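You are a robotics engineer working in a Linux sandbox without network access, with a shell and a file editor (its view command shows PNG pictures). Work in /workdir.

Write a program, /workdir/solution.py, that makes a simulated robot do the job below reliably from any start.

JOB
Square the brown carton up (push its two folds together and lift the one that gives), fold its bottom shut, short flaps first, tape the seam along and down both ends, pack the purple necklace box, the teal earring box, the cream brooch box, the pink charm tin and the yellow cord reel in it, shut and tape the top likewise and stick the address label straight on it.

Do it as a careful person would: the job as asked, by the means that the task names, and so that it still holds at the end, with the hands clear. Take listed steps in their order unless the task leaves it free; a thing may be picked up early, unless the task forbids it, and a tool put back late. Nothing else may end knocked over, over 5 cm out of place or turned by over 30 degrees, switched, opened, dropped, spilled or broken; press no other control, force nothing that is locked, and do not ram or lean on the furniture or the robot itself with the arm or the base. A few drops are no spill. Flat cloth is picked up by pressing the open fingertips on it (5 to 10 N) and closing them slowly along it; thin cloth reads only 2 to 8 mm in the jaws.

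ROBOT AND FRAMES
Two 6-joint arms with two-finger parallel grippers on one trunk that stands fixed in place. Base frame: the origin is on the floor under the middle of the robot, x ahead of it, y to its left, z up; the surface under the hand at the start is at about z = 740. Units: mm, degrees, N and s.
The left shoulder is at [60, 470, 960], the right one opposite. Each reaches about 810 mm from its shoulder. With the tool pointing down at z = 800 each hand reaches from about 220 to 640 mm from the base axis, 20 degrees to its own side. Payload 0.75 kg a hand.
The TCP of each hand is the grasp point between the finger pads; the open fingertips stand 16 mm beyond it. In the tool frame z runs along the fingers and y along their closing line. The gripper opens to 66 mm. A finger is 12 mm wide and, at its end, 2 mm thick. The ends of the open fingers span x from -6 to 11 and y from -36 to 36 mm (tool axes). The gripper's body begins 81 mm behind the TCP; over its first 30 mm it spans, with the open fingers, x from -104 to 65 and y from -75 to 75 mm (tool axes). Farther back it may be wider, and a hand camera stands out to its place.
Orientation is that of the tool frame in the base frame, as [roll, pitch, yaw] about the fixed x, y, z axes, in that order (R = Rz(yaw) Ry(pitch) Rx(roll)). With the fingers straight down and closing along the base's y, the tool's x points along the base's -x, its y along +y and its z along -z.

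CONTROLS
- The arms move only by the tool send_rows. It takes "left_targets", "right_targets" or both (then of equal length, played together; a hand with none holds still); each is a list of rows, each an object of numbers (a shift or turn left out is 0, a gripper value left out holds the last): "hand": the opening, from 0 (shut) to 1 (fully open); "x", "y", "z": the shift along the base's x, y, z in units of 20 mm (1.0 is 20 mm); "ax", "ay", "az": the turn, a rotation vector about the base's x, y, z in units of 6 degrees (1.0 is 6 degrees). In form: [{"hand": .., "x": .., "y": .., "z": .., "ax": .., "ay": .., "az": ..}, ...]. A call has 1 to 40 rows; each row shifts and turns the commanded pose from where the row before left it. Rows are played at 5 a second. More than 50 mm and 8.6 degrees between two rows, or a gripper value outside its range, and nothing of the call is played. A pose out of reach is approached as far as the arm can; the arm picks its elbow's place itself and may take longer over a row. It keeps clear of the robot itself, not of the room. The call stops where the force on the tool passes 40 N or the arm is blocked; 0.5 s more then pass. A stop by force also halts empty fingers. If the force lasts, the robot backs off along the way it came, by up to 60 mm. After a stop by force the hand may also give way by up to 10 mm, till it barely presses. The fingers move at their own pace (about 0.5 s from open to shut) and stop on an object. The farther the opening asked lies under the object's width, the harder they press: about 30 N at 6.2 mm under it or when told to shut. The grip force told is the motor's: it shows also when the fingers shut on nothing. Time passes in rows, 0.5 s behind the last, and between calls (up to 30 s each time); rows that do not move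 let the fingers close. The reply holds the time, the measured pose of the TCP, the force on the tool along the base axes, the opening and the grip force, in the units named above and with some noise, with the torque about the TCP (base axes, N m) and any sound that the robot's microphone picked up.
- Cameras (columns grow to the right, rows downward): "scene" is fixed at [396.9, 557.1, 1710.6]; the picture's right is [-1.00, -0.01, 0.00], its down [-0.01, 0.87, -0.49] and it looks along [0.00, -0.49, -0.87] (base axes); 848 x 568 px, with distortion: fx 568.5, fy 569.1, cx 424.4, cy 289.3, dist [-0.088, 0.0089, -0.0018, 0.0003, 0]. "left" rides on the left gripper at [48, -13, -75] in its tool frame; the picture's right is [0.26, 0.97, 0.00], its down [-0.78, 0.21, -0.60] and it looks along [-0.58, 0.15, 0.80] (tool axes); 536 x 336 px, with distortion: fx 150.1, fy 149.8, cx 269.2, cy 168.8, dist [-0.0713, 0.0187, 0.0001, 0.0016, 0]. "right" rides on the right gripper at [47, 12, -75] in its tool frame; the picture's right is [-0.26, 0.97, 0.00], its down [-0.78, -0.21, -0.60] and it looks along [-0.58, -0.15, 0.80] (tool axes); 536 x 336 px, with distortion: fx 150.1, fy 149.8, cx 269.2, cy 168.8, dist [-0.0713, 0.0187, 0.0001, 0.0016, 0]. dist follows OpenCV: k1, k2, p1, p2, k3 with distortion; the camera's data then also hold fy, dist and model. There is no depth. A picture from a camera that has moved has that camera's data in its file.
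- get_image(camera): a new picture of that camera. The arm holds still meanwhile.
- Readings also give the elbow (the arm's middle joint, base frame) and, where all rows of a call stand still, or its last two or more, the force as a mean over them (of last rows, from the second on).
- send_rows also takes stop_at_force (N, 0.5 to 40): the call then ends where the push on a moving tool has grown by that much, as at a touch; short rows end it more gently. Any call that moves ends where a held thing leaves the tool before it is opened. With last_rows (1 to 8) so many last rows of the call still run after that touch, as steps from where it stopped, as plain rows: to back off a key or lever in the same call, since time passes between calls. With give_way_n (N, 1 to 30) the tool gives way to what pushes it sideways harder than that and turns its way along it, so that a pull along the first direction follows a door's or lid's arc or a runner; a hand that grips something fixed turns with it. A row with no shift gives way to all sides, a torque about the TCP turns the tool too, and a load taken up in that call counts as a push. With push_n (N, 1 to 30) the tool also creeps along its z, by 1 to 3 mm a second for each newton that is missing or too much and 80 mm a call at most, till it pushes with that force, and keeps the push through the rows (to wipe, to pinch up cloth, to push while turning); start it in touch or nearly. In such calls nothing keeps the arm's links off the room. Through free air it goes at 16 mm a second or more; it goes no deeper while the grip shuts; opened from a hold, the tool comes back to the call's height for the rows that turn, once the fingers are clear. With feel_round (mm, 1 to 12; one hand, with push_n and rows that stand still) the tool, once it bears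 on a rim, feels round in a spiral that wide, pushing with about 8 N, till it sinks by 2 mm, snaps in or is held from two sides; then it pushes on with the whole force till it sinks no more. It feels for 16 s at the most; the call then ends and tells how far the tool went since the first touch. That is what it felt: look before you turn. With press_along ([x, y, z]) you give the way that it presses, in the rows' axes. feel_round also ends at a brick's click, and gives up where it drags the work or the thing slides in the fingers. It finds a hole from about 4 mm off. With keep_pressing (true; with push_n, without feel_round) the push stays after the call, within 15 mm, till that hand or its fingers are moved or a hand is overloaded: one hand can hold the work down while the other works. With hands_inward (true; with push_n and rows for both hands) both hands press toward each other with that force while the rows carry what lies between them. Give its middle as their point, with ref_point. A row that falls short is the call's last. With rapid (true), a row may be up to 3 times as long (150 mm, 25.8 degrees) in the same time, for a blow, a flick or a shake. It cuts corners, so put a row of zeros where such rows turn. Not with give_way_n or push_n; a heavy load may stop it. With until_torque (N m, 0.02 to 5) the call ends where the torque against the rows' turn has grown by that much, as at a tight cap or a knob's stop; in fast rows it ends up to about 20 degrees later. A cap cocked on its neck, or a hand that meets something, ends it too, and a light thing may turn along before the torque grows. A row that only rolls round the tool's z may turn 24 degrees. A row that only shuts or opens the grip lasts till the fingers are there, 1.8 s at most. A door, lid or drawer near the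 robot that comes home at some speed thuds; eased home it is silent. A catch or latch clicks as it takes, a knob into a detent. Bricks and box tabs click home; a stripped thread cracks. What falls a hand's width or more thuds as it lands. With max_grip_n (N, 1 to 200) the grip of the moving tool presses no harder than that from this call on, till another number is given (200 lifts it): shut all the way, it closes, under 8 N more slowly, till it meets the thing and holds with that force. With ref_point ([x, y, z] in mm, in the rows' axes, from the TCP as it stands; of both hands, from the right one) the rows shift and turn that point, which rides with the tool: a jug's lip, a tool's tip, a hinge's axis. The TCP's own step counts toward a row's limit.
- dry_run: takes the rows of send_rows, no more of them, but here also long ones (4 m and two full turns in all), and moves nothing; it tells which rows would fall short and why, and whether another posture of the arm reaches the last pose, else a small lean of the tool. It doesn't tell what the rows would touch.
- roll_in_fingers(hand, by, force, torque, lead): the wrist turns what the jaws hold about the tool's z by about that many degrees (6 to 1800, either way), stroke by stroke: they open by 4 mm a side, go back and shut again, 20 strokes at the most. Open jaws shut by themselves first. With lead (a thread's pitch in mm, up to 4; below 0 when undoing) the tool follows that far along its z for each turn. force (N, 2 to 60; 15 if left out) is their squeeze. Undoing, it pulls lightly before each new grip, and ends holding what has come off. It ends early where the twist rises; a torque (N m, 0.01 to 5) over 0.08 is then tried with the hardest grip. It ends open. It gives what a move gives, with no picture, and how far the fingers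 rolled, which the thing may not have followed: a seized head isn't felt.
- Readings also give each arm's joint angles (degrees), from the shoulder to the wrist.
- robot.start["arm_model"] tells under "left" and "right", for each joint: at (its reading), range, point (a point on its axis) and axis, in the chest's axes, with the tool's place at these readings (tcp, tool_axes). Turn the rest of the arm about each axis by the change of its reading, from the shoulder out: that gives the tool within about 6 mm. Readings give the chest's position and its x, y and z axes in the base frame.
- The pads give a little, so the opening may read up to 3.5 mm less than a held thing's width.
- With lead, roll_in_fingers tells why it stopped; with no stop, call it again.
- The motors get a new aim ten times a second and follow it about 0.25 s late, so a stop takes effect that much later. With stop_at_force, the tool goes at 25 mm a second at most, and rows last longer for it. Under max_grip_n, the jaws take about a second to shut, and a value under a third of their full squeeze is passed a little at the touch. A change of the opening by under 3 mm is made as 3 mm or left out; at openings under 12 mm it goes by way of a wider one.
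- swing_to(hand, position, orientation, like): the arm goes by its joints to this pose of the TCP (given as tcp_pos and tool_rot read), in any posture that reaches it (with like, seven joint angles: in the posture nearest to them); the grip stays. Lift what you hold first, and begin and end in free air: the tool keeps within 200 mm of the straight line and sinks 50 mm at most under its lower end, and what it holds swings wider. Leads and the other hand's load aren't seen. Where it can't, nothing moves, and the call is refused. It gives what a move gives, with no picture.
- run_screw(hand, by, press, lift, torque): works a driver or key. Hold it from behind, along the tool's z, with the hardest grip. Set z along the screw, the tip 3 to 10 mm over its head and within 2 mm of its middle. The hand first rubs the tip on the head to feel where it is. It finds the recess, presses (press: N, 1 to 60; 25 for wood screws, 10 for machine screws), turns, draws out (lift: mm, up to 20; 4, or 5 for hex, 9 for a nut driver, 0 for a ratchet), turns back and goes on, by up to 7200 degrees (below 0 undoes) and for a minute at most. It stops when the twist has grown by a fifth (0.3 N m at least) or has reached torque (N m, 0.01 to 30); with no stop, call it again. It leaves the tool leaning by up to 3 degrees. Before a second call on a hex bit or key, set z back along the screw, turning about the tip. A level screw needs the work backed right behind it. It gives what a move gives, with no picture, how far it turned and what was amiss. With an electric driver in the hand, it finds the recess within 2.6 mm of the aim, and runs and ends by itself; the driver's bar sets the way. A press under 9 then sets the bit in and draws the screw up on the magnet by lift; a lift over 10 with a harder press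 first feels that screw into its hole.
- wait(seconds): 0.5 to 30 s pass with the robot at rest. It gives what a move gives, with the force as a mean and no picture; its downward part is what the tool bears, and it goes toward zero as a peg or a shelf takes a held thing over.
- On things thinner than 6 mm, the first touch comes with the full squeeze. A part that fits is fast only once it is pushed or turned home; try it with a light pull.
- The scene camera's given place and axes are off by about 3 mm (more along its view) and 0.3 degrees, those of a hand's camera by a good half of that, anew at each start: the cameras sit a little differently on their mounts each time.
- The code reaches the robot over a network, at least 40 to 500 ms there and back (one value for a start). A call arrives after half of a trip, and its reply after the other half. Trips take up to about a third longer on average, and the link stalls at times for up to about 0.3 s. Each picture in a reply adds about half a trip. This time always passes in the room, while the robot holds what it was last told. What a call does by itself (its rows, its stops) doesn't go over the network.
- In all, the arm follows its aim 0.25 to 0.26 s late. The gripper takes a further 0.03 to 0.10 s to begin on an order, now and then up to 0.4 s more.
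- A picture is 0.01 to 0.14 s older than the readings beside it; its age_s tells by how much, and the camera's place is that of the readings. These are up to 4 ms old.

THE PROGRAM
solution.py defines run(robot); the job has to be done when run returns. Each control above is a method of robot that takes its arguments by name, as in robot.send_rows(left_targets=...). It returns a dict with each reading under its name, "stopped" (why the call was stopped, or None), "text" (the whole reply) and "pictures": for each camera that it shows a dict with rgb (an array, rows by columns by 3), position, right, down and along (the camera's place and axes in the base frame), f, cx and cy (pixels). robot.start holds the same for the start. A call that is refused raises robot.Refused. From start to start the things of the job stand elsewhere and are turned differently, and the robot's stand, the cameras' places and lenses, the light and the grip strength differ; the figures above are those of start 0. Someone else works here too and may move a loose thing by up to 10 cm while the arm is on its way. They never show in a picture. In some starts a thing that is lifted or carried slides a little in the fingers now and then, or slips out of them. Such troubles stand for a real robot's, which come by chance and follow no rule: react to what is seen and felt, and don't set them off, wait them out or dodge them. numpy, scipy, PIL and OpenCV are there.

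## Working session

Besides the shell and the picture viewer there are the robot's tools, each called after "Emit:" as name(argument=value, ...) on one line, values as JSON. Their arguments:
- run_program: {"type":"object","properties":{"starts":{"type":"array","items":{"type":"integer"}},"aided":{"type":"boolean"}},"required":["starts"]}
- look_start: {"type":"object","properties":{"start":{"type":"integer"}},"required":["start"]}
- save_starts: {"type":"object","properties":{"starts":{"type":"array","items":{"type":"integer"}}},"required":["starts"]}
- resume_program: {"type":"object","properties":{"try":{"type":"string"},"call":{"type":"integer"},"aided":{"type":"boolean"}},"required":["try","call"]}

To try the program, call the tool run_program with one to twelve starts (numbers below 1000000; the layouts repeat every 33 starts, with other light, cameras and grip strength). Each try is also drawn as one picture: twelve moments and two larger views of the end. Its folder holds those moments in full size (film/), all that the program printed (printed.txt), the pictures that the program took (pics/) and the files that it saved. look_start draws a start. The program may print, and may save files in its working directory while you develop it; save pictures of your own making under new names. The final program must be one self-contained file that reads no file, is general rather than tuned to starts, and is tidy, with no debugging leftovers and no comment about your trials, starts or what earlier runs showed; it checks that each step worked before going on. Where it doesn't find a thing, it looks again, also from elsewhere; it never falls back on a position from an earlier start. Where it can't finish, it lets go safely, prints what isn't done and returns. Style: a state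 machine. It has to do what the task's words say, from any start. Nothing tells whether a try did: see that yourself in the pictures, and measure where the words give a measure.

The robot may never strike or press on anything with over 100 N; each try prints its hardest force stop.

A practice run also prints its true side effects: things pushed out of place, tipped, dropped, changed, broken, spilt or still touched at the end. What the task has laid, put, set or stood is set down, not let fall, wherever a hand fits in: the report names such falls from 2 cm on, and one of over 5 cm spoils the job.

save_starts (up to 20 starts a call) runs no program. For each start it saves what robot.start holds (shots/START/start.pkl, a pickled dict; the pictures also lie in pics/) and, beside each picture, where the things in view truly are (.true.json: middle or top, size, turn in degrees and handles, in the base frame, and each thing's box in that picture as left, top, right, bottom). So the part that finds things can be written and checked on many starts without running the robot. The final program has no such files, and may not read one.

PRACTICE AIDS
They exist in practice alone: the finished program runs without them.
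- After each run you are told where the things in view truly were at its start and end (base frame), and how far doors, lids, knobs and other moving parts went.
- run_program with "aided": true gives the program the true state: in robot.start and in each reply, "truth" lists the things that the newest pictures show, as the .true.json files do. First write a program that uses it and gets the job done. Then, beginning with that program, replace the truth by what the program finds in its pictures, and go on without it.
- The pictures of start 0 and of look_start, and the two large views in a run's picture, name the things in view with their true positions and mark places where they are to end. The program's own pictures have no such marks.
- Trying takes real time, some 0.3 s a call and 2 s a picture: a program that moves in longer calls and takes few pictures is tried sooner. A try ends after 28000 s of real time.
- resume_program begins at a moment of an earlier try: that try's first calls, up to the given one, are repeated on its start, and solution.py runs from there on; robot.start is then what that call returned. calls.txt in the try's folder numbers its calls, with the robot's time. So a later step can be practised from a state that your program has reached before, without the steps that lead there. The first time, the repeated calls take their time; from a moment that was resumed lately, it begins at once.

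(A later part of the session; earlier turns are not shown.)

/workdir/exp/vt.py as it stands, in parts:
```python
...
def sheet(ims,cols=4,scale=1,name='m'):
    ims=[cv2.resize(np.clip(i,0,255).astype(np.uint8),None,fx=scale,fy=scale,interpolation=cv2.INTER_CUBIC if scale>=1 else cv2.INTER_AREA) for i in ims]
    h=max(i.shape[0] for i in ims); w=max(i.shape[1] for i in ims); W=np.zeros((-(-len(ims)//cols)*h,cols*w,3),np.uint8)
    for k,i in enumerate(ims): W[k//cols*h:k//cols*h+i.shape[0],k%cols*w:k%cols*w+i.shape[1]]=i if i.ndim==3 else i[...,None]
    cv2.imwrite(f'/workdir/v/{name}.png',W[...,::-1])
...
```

View /workdir/v/m.png

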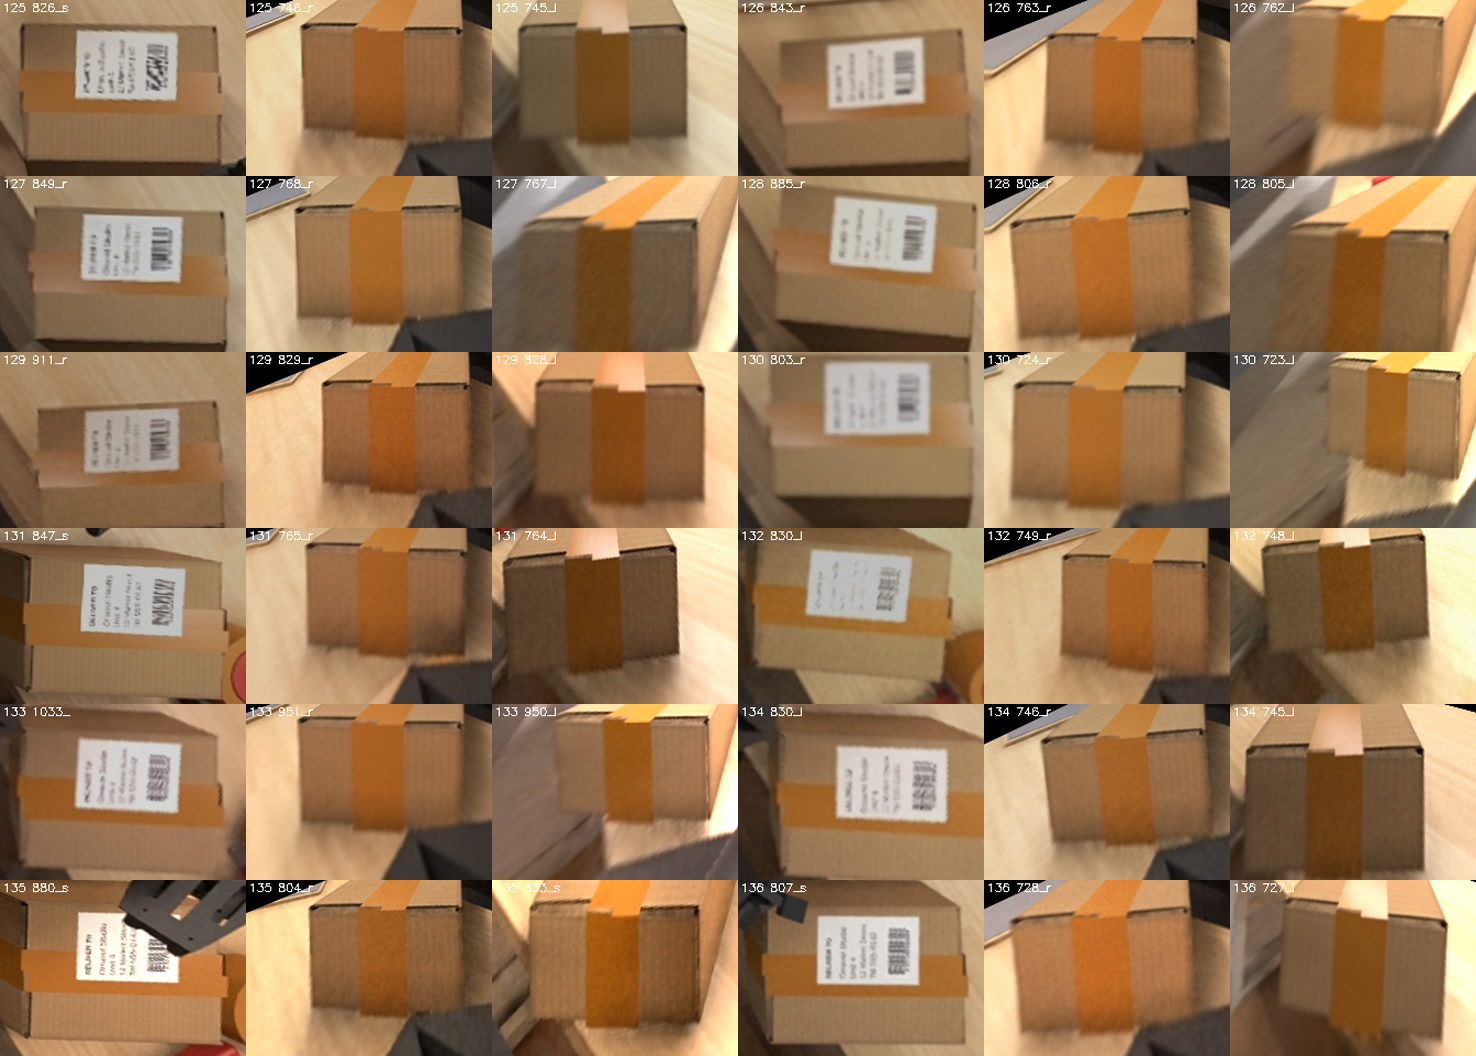

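```bash
cd /workdir; sed -n 800,1083p src/job.py
```

```text
        choices = [((x, y), along) for along in (0, -10, -18) for x in (465, 455, 445) for y in (0, -20, 20, -40)]
        grips, poses, laid = plan(*self.choose(choices, rate, 8))
        self.approach(withdrawn(grips[0], 28), 40)
        hands.free(**withdrawn(grips[0], 9), step=10)
        hands.move(**grips[0], step=4, rest=0)
        hands.move(push=squeezing(grips[0], 7), least=3, rest=0)
        self.guesses += turning[2::2]
        self.expect(laid.T)
        hands.move(**together(grips[1:]), push=squeezing(grips[-1], 13), step=10, turn=4)
        hands.move(**together(poses[:-1]), step=10, turn=4, rest=0)
        hands.move(**poses[-1], step=4)
        hands.move(**withdrawn(poses[-1], 20), push=squeezing(poses[-1], 0), step=4)
        return "check"

    def stand_upright(self):
        places = [PACKING + by for by in ((0, 0), (-8, 8), (0, -15), (0, -30), (0, -45), (0, -60), (0, -75))]
        self.upend(TOP, LONG, [standing(place, SEAM + 180 * (self.carton.T[2, 0] < 0), TOP) for place in places], [-55, -70, 55])
        self.packing = self.carton.T[:2, 3]
        return "check"

    def spread(self):
        """Bends both long flaps far outward, so that they stay open wide enough for the hand."""
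        hands, carton = self.hands, self.carton
        walls = {side: carton.facing(Y * SIDE[side], LONG) for side in SIDE}
        outward = {side: carton.wall(wall)[:3, 1] for side, wall in walls.items()}

        def at(out, up, lean=25):
            return {side: fingertips(apply(carton.flap(TOP, wall, 0), (0, out, up)), aim(leaning(outward[side], lean), x=-seam_frame(carton)[:3, 0]))
                    for side, wall in walls.items()}

        def arc(start, end):
            return [at(55 * sind(a) - 3 * cosd(a), 55 * cosd(a) + 3 * sind(a), np.interp(a, (45, 100), (22, 10))) for a in np.linspace(start, end, 6)]

        self.approach(at(-26, 110), 0)
        hands.free(**at(-26, 60), step=12)
        hands.move(**together([at(0, 54), at(37, 41)]), step=6, push={side: way * 4 for side, way in outward.items()}, rest=0)
        hands.move(**together(arc(45, 118)), step=8, push={side: -Z * 4 for side in SIDE}, rest=35)
        hands.move(**together(arc(118, 55)), step=12, push={side: 0 * Z for side in SIDE}, rest=0)
        hands.move(**lifted(self.goals(), 70))
        self.expect(**{wall: -66.0 for wall in LONG})
        return "check"

    def pick(self, thing, grip):
        """The left hand takes one of the goods and lifts it."""
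        hands, arm = self.hands, self.arm["left"]
        hands.travel(left=shifted(grip, Z * 55), jaws={"left": OPEN})
        self.still_there("left", thing)
        hands.free(left=shifted(grip, Z * 22), step=12)
        if abs(grip[2, 1]) > 0.2:        # the upper finger gets a hold only with the lower one right down
            hands.touch(-Z, 24, left=shifted(grip, Z * 10))
            hands.move(left=shifted(grip, Z * (arm.at[2, 3] + 0.5 - grip[2, 3])), step=4)
        else:
            hands.move(left=grip, step=6)
        if apply(arm.at, fingers(OPEN))[:, 2].min() > thing.T[2, 3] + thing.parts[0].half[2] - 4:
            raise Trouble(f"a finger has come down on the {thing.name}")
        self.seize(2 * thing.parts[0].half[np.abs(grip[:3, 1] @ thing.T[:3, :2]).argmax()], "left", max_grip_n=14, rest=6)
        self.homes[thing.name] = thing.T
        arm.opening, arm.load, arm.hold = arm.jaws, thing, inv(arm.at) @ thing.T
        hands.move(left=shifted(grip, Z * 55), step=12)
        self.still_holding("left")

    def put(self, way, opening):
        """The left hand takes what it holds down along some poses, lets go and comes back."""
        hands, arm = self.hands, self.arm["left"]
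        hands.move(left=way[0], step=12)
        hands.free(left=way[1], step=12)
        hands.move(left=way[2:], step=7)
        self.still_holding("left")
        if arm.at[2, 3] > way[-1][2, 3] + 10:
            raise Trouble(f"the {arm.load.name} does not go down")
        arm.load.T, arm.load = arm.at @ arm.hold, None
        hands.grip(left=opening, max_grip_n=200)
        hands.move(left=way[::-1], step=12)

    def set_down(self, T):
        arm = self.arm["left"]
        self.hands.travel(left=shifted(T @ inv(arm.hold), Z * 56), step=35)
        self.still_holding("left")
        self.eyes.held("left")
        self.put([shifted(T @ inv(arm.hold), Z * up) for up in (56, 23, 1)], OPEN)

    def way_in(self, name, tilt, sign):
        """The poses that take one of the goods to its place in the carton, clear of where the short flaps will swing."""
        seam, (along, across, up) = seam_frame(self.carton), SLOTS[name]
        tip = FLOOR + up + 2 * SHAPES[name][0].half[2] - 8 - seam[2, 3]
        R = aim(-Z, x=Y * sign) @ rot(Y, tilt)
        return [seam @ fingertips((along * share, across, max(tip, z)), R) for share, z in ((0.4, 55), (0.4, 15), (0.4, -15), (1, -40), (1, -99))]

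    def take_goods(self):
        """Picks up the next of the goods, with a grip that leaves room to set it down in the carton."""
        name = GOODS[len(self.packed)]
        thing = self.sight("left", name, lambda thing: self.overlook("left", thing))
        half = thing.parts[0].half

        def grip(yaw, tilt):
            return thing.T @ fingertips(Z * (half[2] - 10), rot(Z, yaw) @ aim(-Z, x=X) @ rot(Y, tilt))

        yaws = range(0, 360, 30) if thing.parts[0].drum else (0, 180)
        taking = {(yaw, tilt): self.room_to_take(thing, grip(yaw, tilt)) for yaw in yaws for tilt in (0, 10, -10)}
        if max(taking.values()) < 3:
            if np.all(np.abs(apply(inv(self.carton.T), thing.T[:3, 3])) < (LENGTH / 2, WIDTH / 2, HEIGHT / 2)):
                self.packed.append(name)
                return "check"
            return self.bring_near(thing)
        putting = {(tilt, sign): self.rate({"left": self.way_in(name, tilt, sign)}, GOODS + ("bottom flap", "table"), 2 * half[1] + 8) + 3
                   for tilt in (0, 10, -10) for sign in (1, -1)}
        yaw, tilt, sign = self.choose([(yaw, tilt, sign) for tilt, sign in putting for yaw in yaws],
                                      lambda choice: min(taking[choice[:2]], putting[choice[1:]]), 8)
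        self.stowing = tilt, sign, inv(grip(yaw, tilt)) @ thing.T
        self.pick(thing, grip(yaw, tilt))
        return "stow_goods"

    def stow_goods(self):
        """Sets what the left hand holds down in the carton."""
        arm, (tilt, sign, meant) = self.arm["left"], self.stowing
        name = arm.load.name
        self.hands.travel(left=self.way_in(name, tilt, sign)[0], step=35)
        self.still_standing()
        self.eyes.held("left")
        self.still_holding("left")
        if gap(meant, arm.hold)[0] > 15 or meant[:3, 2] @ arm.hold[:3, 2] < cosd(15):
            return "shift_goods"
        slip = (meant - arm.hold)[:3, 3] * [1, 0, 1]
        self.put([T @ pose(slip) for T in self.way_in(name, tilt, sign)], 2 * SHAPES[name][0].half[1] + 8)
        self.packed.append(name)
        return "check"

    def room_to_take(self, thing, grip):
        return self.rate({"left": [shifted(grip, Z * 55), grip]}, (thing.name, "board", "table"), OPEN)

    def bring_near(self, thing):
        """Takes one of the goods that lies too far off with the hand leaning back, and sets it down within reach."""
        box, middle = thing.parts[0], thing.T[:3, 3]
        back = level(shoulder("left") - middle)
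        turns = range(0, 360, 30) if box.drum else range(0, 360, 90 if 2 * box.half[0] < 58 else 180)
        grips = []
        for lean, turn, along in itertools.product((15, 20, 25, 30, 35), turns, (0, 25, -25) if box.half[0] > 50 else (0,)):
            R = aim(leaning(back, lean), x=rot(Z, turn) @ thing.T[:3, 0])
            if abs(R[2, 1]) < sind(23):
                grips.append(fingertips(apply(thing.T, (along, 0, box.half[2] - 11 - 10 * abs(R[2, 1]))), R))
        grip, room = best(sorted(grips, key=lambda T: abs(T[2, 1])), lambda T: self.room_to_take(thing, T), 4)
        if room < -4:
            raise Trouble(f"the {thing.name} lies out of reach")

        def spot(x, y):
            T = pose((x, y, 0), thing.T[:3, :3])
            ground = self.room.ground(box.moved(T))
            return ground and shifted(T, Z * (ground + box.half[2]))

        def rate(T):
            moved = T @ inv(thing.T)
            return min(self.room.space([box.moved(T)], (thing.name, "board")) - 15, self.room_to_take(thing, moved @ grip),
                       self.room.inset("table", box.moved(T).frame()).min() - 10,
                       max(self.room_to_take(thing, T @ fingertips(Z * (box.half[2] - 10), aim(-Z, x=X * sign))) for sign in (1, -1)))

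        spots = [T for x in range(320, 560, 30) for y in range(200, 480, 30) if (T := spot(x, y)) is not None]
        goal = best(sorted(spots, key=lambda T: gap(T, thing.T)[0]), rate, 15)[0]
        self.note("bring near", thing.name, grip[2, :3], room, goal[:3, 3], rate(goal))
        self.stowing = None
        self.pick(thing, grip)
        self.homes[thing.name] = goal
        return "shift_goods"

    def shift_goods(self):
        """Sets what the left hand holds down on the table, to take it anew."""
        self.set_down(self.homes[self.arm["left"].load.name])
        return "check"

    # ------------------------------------------------------------ labelling

    def fetch_label(self):
        """Pinches the end of the label that stands out from the feeder, and peels it off."""
        hands = self.hands
        label = self.sight("right", "label", lambda label: self.overlook("right", label))

        def way(choice):
            under = label.T @ scooping(*choice, 0, 7)
            grip = label.T @ scooping(*choice, choice[0], SCOOP / 2)
            return ([backed(under, 45), under] + [label.T @ scooping(*choice, bend) for bend in np.linspace(0, choice[0], 4)]
                    + [grip, shifted(grip, label.T[:3, :3] @ vec(-8, 0, 20)), shifted(grip, Z * 90)])

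        choices = [(pitch, slant, sign) for slants in ((-25, -35, -15, -45, 0, -55), (25, 45)) for pitch in (45, 50, 55, 62, 70)
                   for slant in slants for sign in (-1, 1)]
        choice = self.choose(choices, lambda choice: self.rate({"right": way(choice)}, ("label", "feeder"), SCOOP), 8)
        near, *scoop, grip, peeled, up = way(choice)
        hands.travel(right=near, jaws={"right": SCOOP})
        self.still_there("right", label)
        hands.free(right=backed(scoop[0], 25), step=10)
        hands.move(right=scoop[0], step=6)
        hands.move(right=scoop[1:], step=3)
        self.pinched, self.labelled = inv(pinch(*choice[1:])), False
        hands.persist(right=grip, jaws={"right": 0}, step=2.5, rest=0, in_step=True)
        hands.persist(jaws={"right": 0}, rest=3)
        hands.persist(right=peeled, step=6, rest=0)
        hands.persist(right=up, step=6)
        if self.eyes.coloured(self.eyes.look("right"), "label", label.T) > 0.35:
            self.pinched = None
            raise Trouble("the label is still on the feeder")
        return "lay_label"

    def dabbing(self, side, place, points, boxes=()):
        """A stance in which a hand reaches some points over the label past some boxes, and the room that it has."""
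        stances = [(toward, lean, sign) for toward in (0, 45, -45, 180, 135, -135) for lean in (22, 30, 15) for sign in (1, -1)]
        boxes = self.room.boxes(("carton", "label")) + list(boxes)
        return best(stances, lambda stance: self.room.rate({side: [place @ dab(*point, *stance) for point in points]}, (), 36, boxes), 6)

    def label_turned(self, droop):
        """Measures how the label sits between the fingers, and tells by how much it has turned there."""
        arm, before = self.arm["right"], self.pinched
        if (T := self.eyes.hanging(self.eyes.look("scene", "left"), arm.at @ before, droop)) is not None:
            self.pinched = inv(arm.at) @ T
        return gap(before, self.pinched)[1]

    def lay_label(self):
        """Lets the label's hanging end touch the carton, straight along the seam, and lowers the rest."""
        hands, arm, seam = self.hands, self.arm["right"], seam_frame(self.carton)

        def way(place):
            return [place @ T @ inv(self.pinched) for T in (shifted(laying(70), Z * 40), *map(laying, (70, 55, 40, 24)))]

        def rate(place):
            poses = way(place)
            room = self.rate({"right": poses + [shifted(poses[-1], place[:3, :3] @ by) for by in WITHDRAWAL]}, ("label",), 0)
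            return room if room < -100 else min(room, self.dabbing("left", place, PIN, body(arm, arm.solve(poses[-1])))[1])

        places = [seam @ pose(Y * 30 * side, rot(Z, turn)) for side, turn in ((1, 180), (-1, 180), (0, 90), (1, 0), (-1, 0))]
        place = best(places, rate, 4)[0]
        self.note((inv(seam) @ place)[:2, 3], np.array([rate(place) for place in places]))
        arm.load, arm.hold = Thing("label", place, [Box(np.eye(4), (120, 100, 50))]), self.pinched
        hands.travel(right=way(place)[0], step=25, but=("label",))
        self.still_standing()
        arm.load = None
        patient = self.tries[self.stage] < 4
        if self.label_turned(12) > 8 and patient:
            return "lay_label"
        poses = way(place)
        for T in poses[1:]:
            hands.free(right=T, step=6)
        if self.label_turned(-14) > 5 and patient:
            hands.move(right=poses[::-1], step=8)
            return "lay_label"
        self.label_place = place
        return "pin_label"

    def pin_label(self):
        """The left hand pins the label's far end down while the right lets go."""
        hands, arm, place = self.hands, self.arm["right"], self.label_place
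        stance = self.dabbing("left", place, PIN, body(arm))[0]
        above, near, on = (place @ dab(*point, *stance) for point in PIN)
        hands.travel(left=above, jaws={"left": 36}, but=("label",))
        hands.free(left=near, step=10)
        hands.move(left=on, step=4, rest=0)
        self.pinched = None
        hands.move(push={"left": -Z * 14}, least=4)
        hands.move(right=shifted(arm.goal, Z * 3), jaws={"right": 16}, rest=4)
        hands.move(right=[shifted(arm.goal, place[:3, :3] @ by) for by in WITHDRAWAL], step=4)
        hands.move(left=shifted(self.arm["left"].goal, Z * 50), push={"left": 0 * Z}, step=10)
        return "check"

    def smooth_label(self):
        """A hand dabs the label down from end to end; wiping would drag the carton."""
        hands, points = self.hands, [(along, up) for along in (DABS[0], DABS[-1]) for up in (0, 45)]
        stances = {side: self.dabbing(side, self.label_place, points, body(self.arm[other(side)])) for side in SIDE}
        side = self.choose(("left", "right"), lambda side: stances[side][1], 6)

        def on(along, up):
            return self.label_place @ dab(along, up, *stances[side][0])

        self.approach({side: on(DABS[0], 45)}, 36)
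        for along in DABS:
            hands.move(**{side: [on(along, 12), on(along, 0)]}, step=10, rest=0)
            hands.move(push={side: -Z * 12}, least=3)
            hands.move(**{side: on(along, 12)}, push={side: 0 * Z}, step=6, rest=0)
        hands.move(**{side: on(DABS[-1], 45)}, step=10)
        self.labelled = True
        return "check"


def run(robot):
    hands = Mover(robot)
    job = Job(hands, Eyes(hands))
    while job.state:
        job.step()
```

View /workdir/start0/pics/000_scene.png

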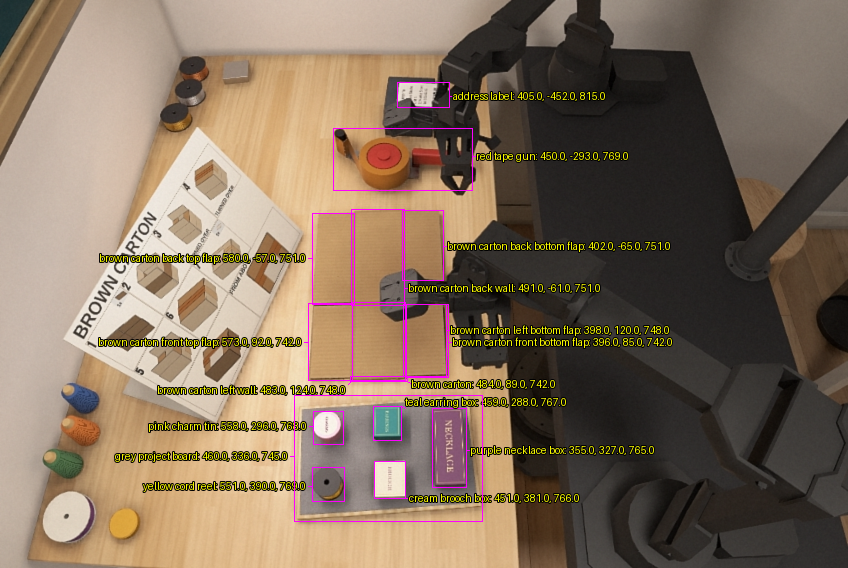

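```bash
cd /workdir; ls v | head -40; ls exp | wc -l; grep -il poster exp/*.py | head; ls runs/144_start125/pics | head -50 | tr '\n' ' '
```

```text
m.png
m0.png
m1.png
m2.png
n.png
s0.png
s1.png
s10.png
s11.png
s12.png
s13.png
s14.png
s15.png
s2.png
s3.png
s4.png
s5.png
s6.png
s7.png
s8.png
s9.png
sheet.png
121
exp/g2.py
exp/g5.py
exp/g7.py
exp/g8.py
000_left.json 000_left.png 000_right.json 000_right.png 000_scene.json 000_scene.png 006_left.json 006_left.png 007_right.json 007_right.png 011_left.json 011_left.png 012_right.json 012_right.png 016_left.json 016_left.png 017_right.json 017_right.png 018_scene.json 018_scene.png 022_left.json 022_left.png 023_right.json 023_right.png 027_left.json 027_left.png 028_right.json 028_right.png 032_left.json 032_left.png 033_right.json 033_right.png 037_left.json 037_left.png 038_right.json 038_right.png 042_left.json 042_left.png 043_right.json 043_right.png 044_scene.json 044_scene.png 048_left.json 048_left.png 049_right.json 049_right.png 053_left.json 053_left.png 054_right.json 054_right.png 
```

```bash
cd /workdir; ls -la v/sheet.png v/n.png; python3 -c "
from PIL import Image
for f in ['v/sheet.png','v/n.png']: print(f, Image.open(f).size)"; ls runs/144_start133/film; python3 -c "
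from PIL import Image
import glob
for f in sorted(glob.glob('runs/144_start133/film/*'))[:20]: print(f, Image.open(f).size)"
```

```text
-rw-r--r-- 1 agent agent  603528 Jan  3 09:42 v/n.png
-rw-r--r-- 1 agent agent 1378103 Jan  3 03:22 v/sheet.png
v/sheet.png (1674, 1640)
v/n.png (1260, 525)
00_0s.png
01_919s.png
02_1159s.png
03_1502s.png
04_1587s.png
05_1625s.png
06_1743s.png
07_1825s.png
08_1871s.png
09_1908s.png
10_1955s.png
11_2038s.png
runs/144_start133/film/00_0s.png (640, 400)
runs/144_start133/film/01_919s.png (640, 400)
runs/144_start133/film/02_1159s.png (640, 400)
runs/144_start133/film/03_1502s.png (640, 400)
runs/144_start133/film/04_1587s.png (640, 400)
runs/144_start133/film/05_1625s.png (640, 400)
runs/144_start133/film/06_1743s.png (640, 400)
runs/144_start133/film/07_1825s.png (640, 400)
runs/144_start133/film/08_1871s.png (640, 400)
runs/144_start133/film/09_1908s.png (640, 400)
runs/144_start133/film/10_1955s.png (640, 400)
runs/144_start133/film/11_2038s.png (640, 400)
```

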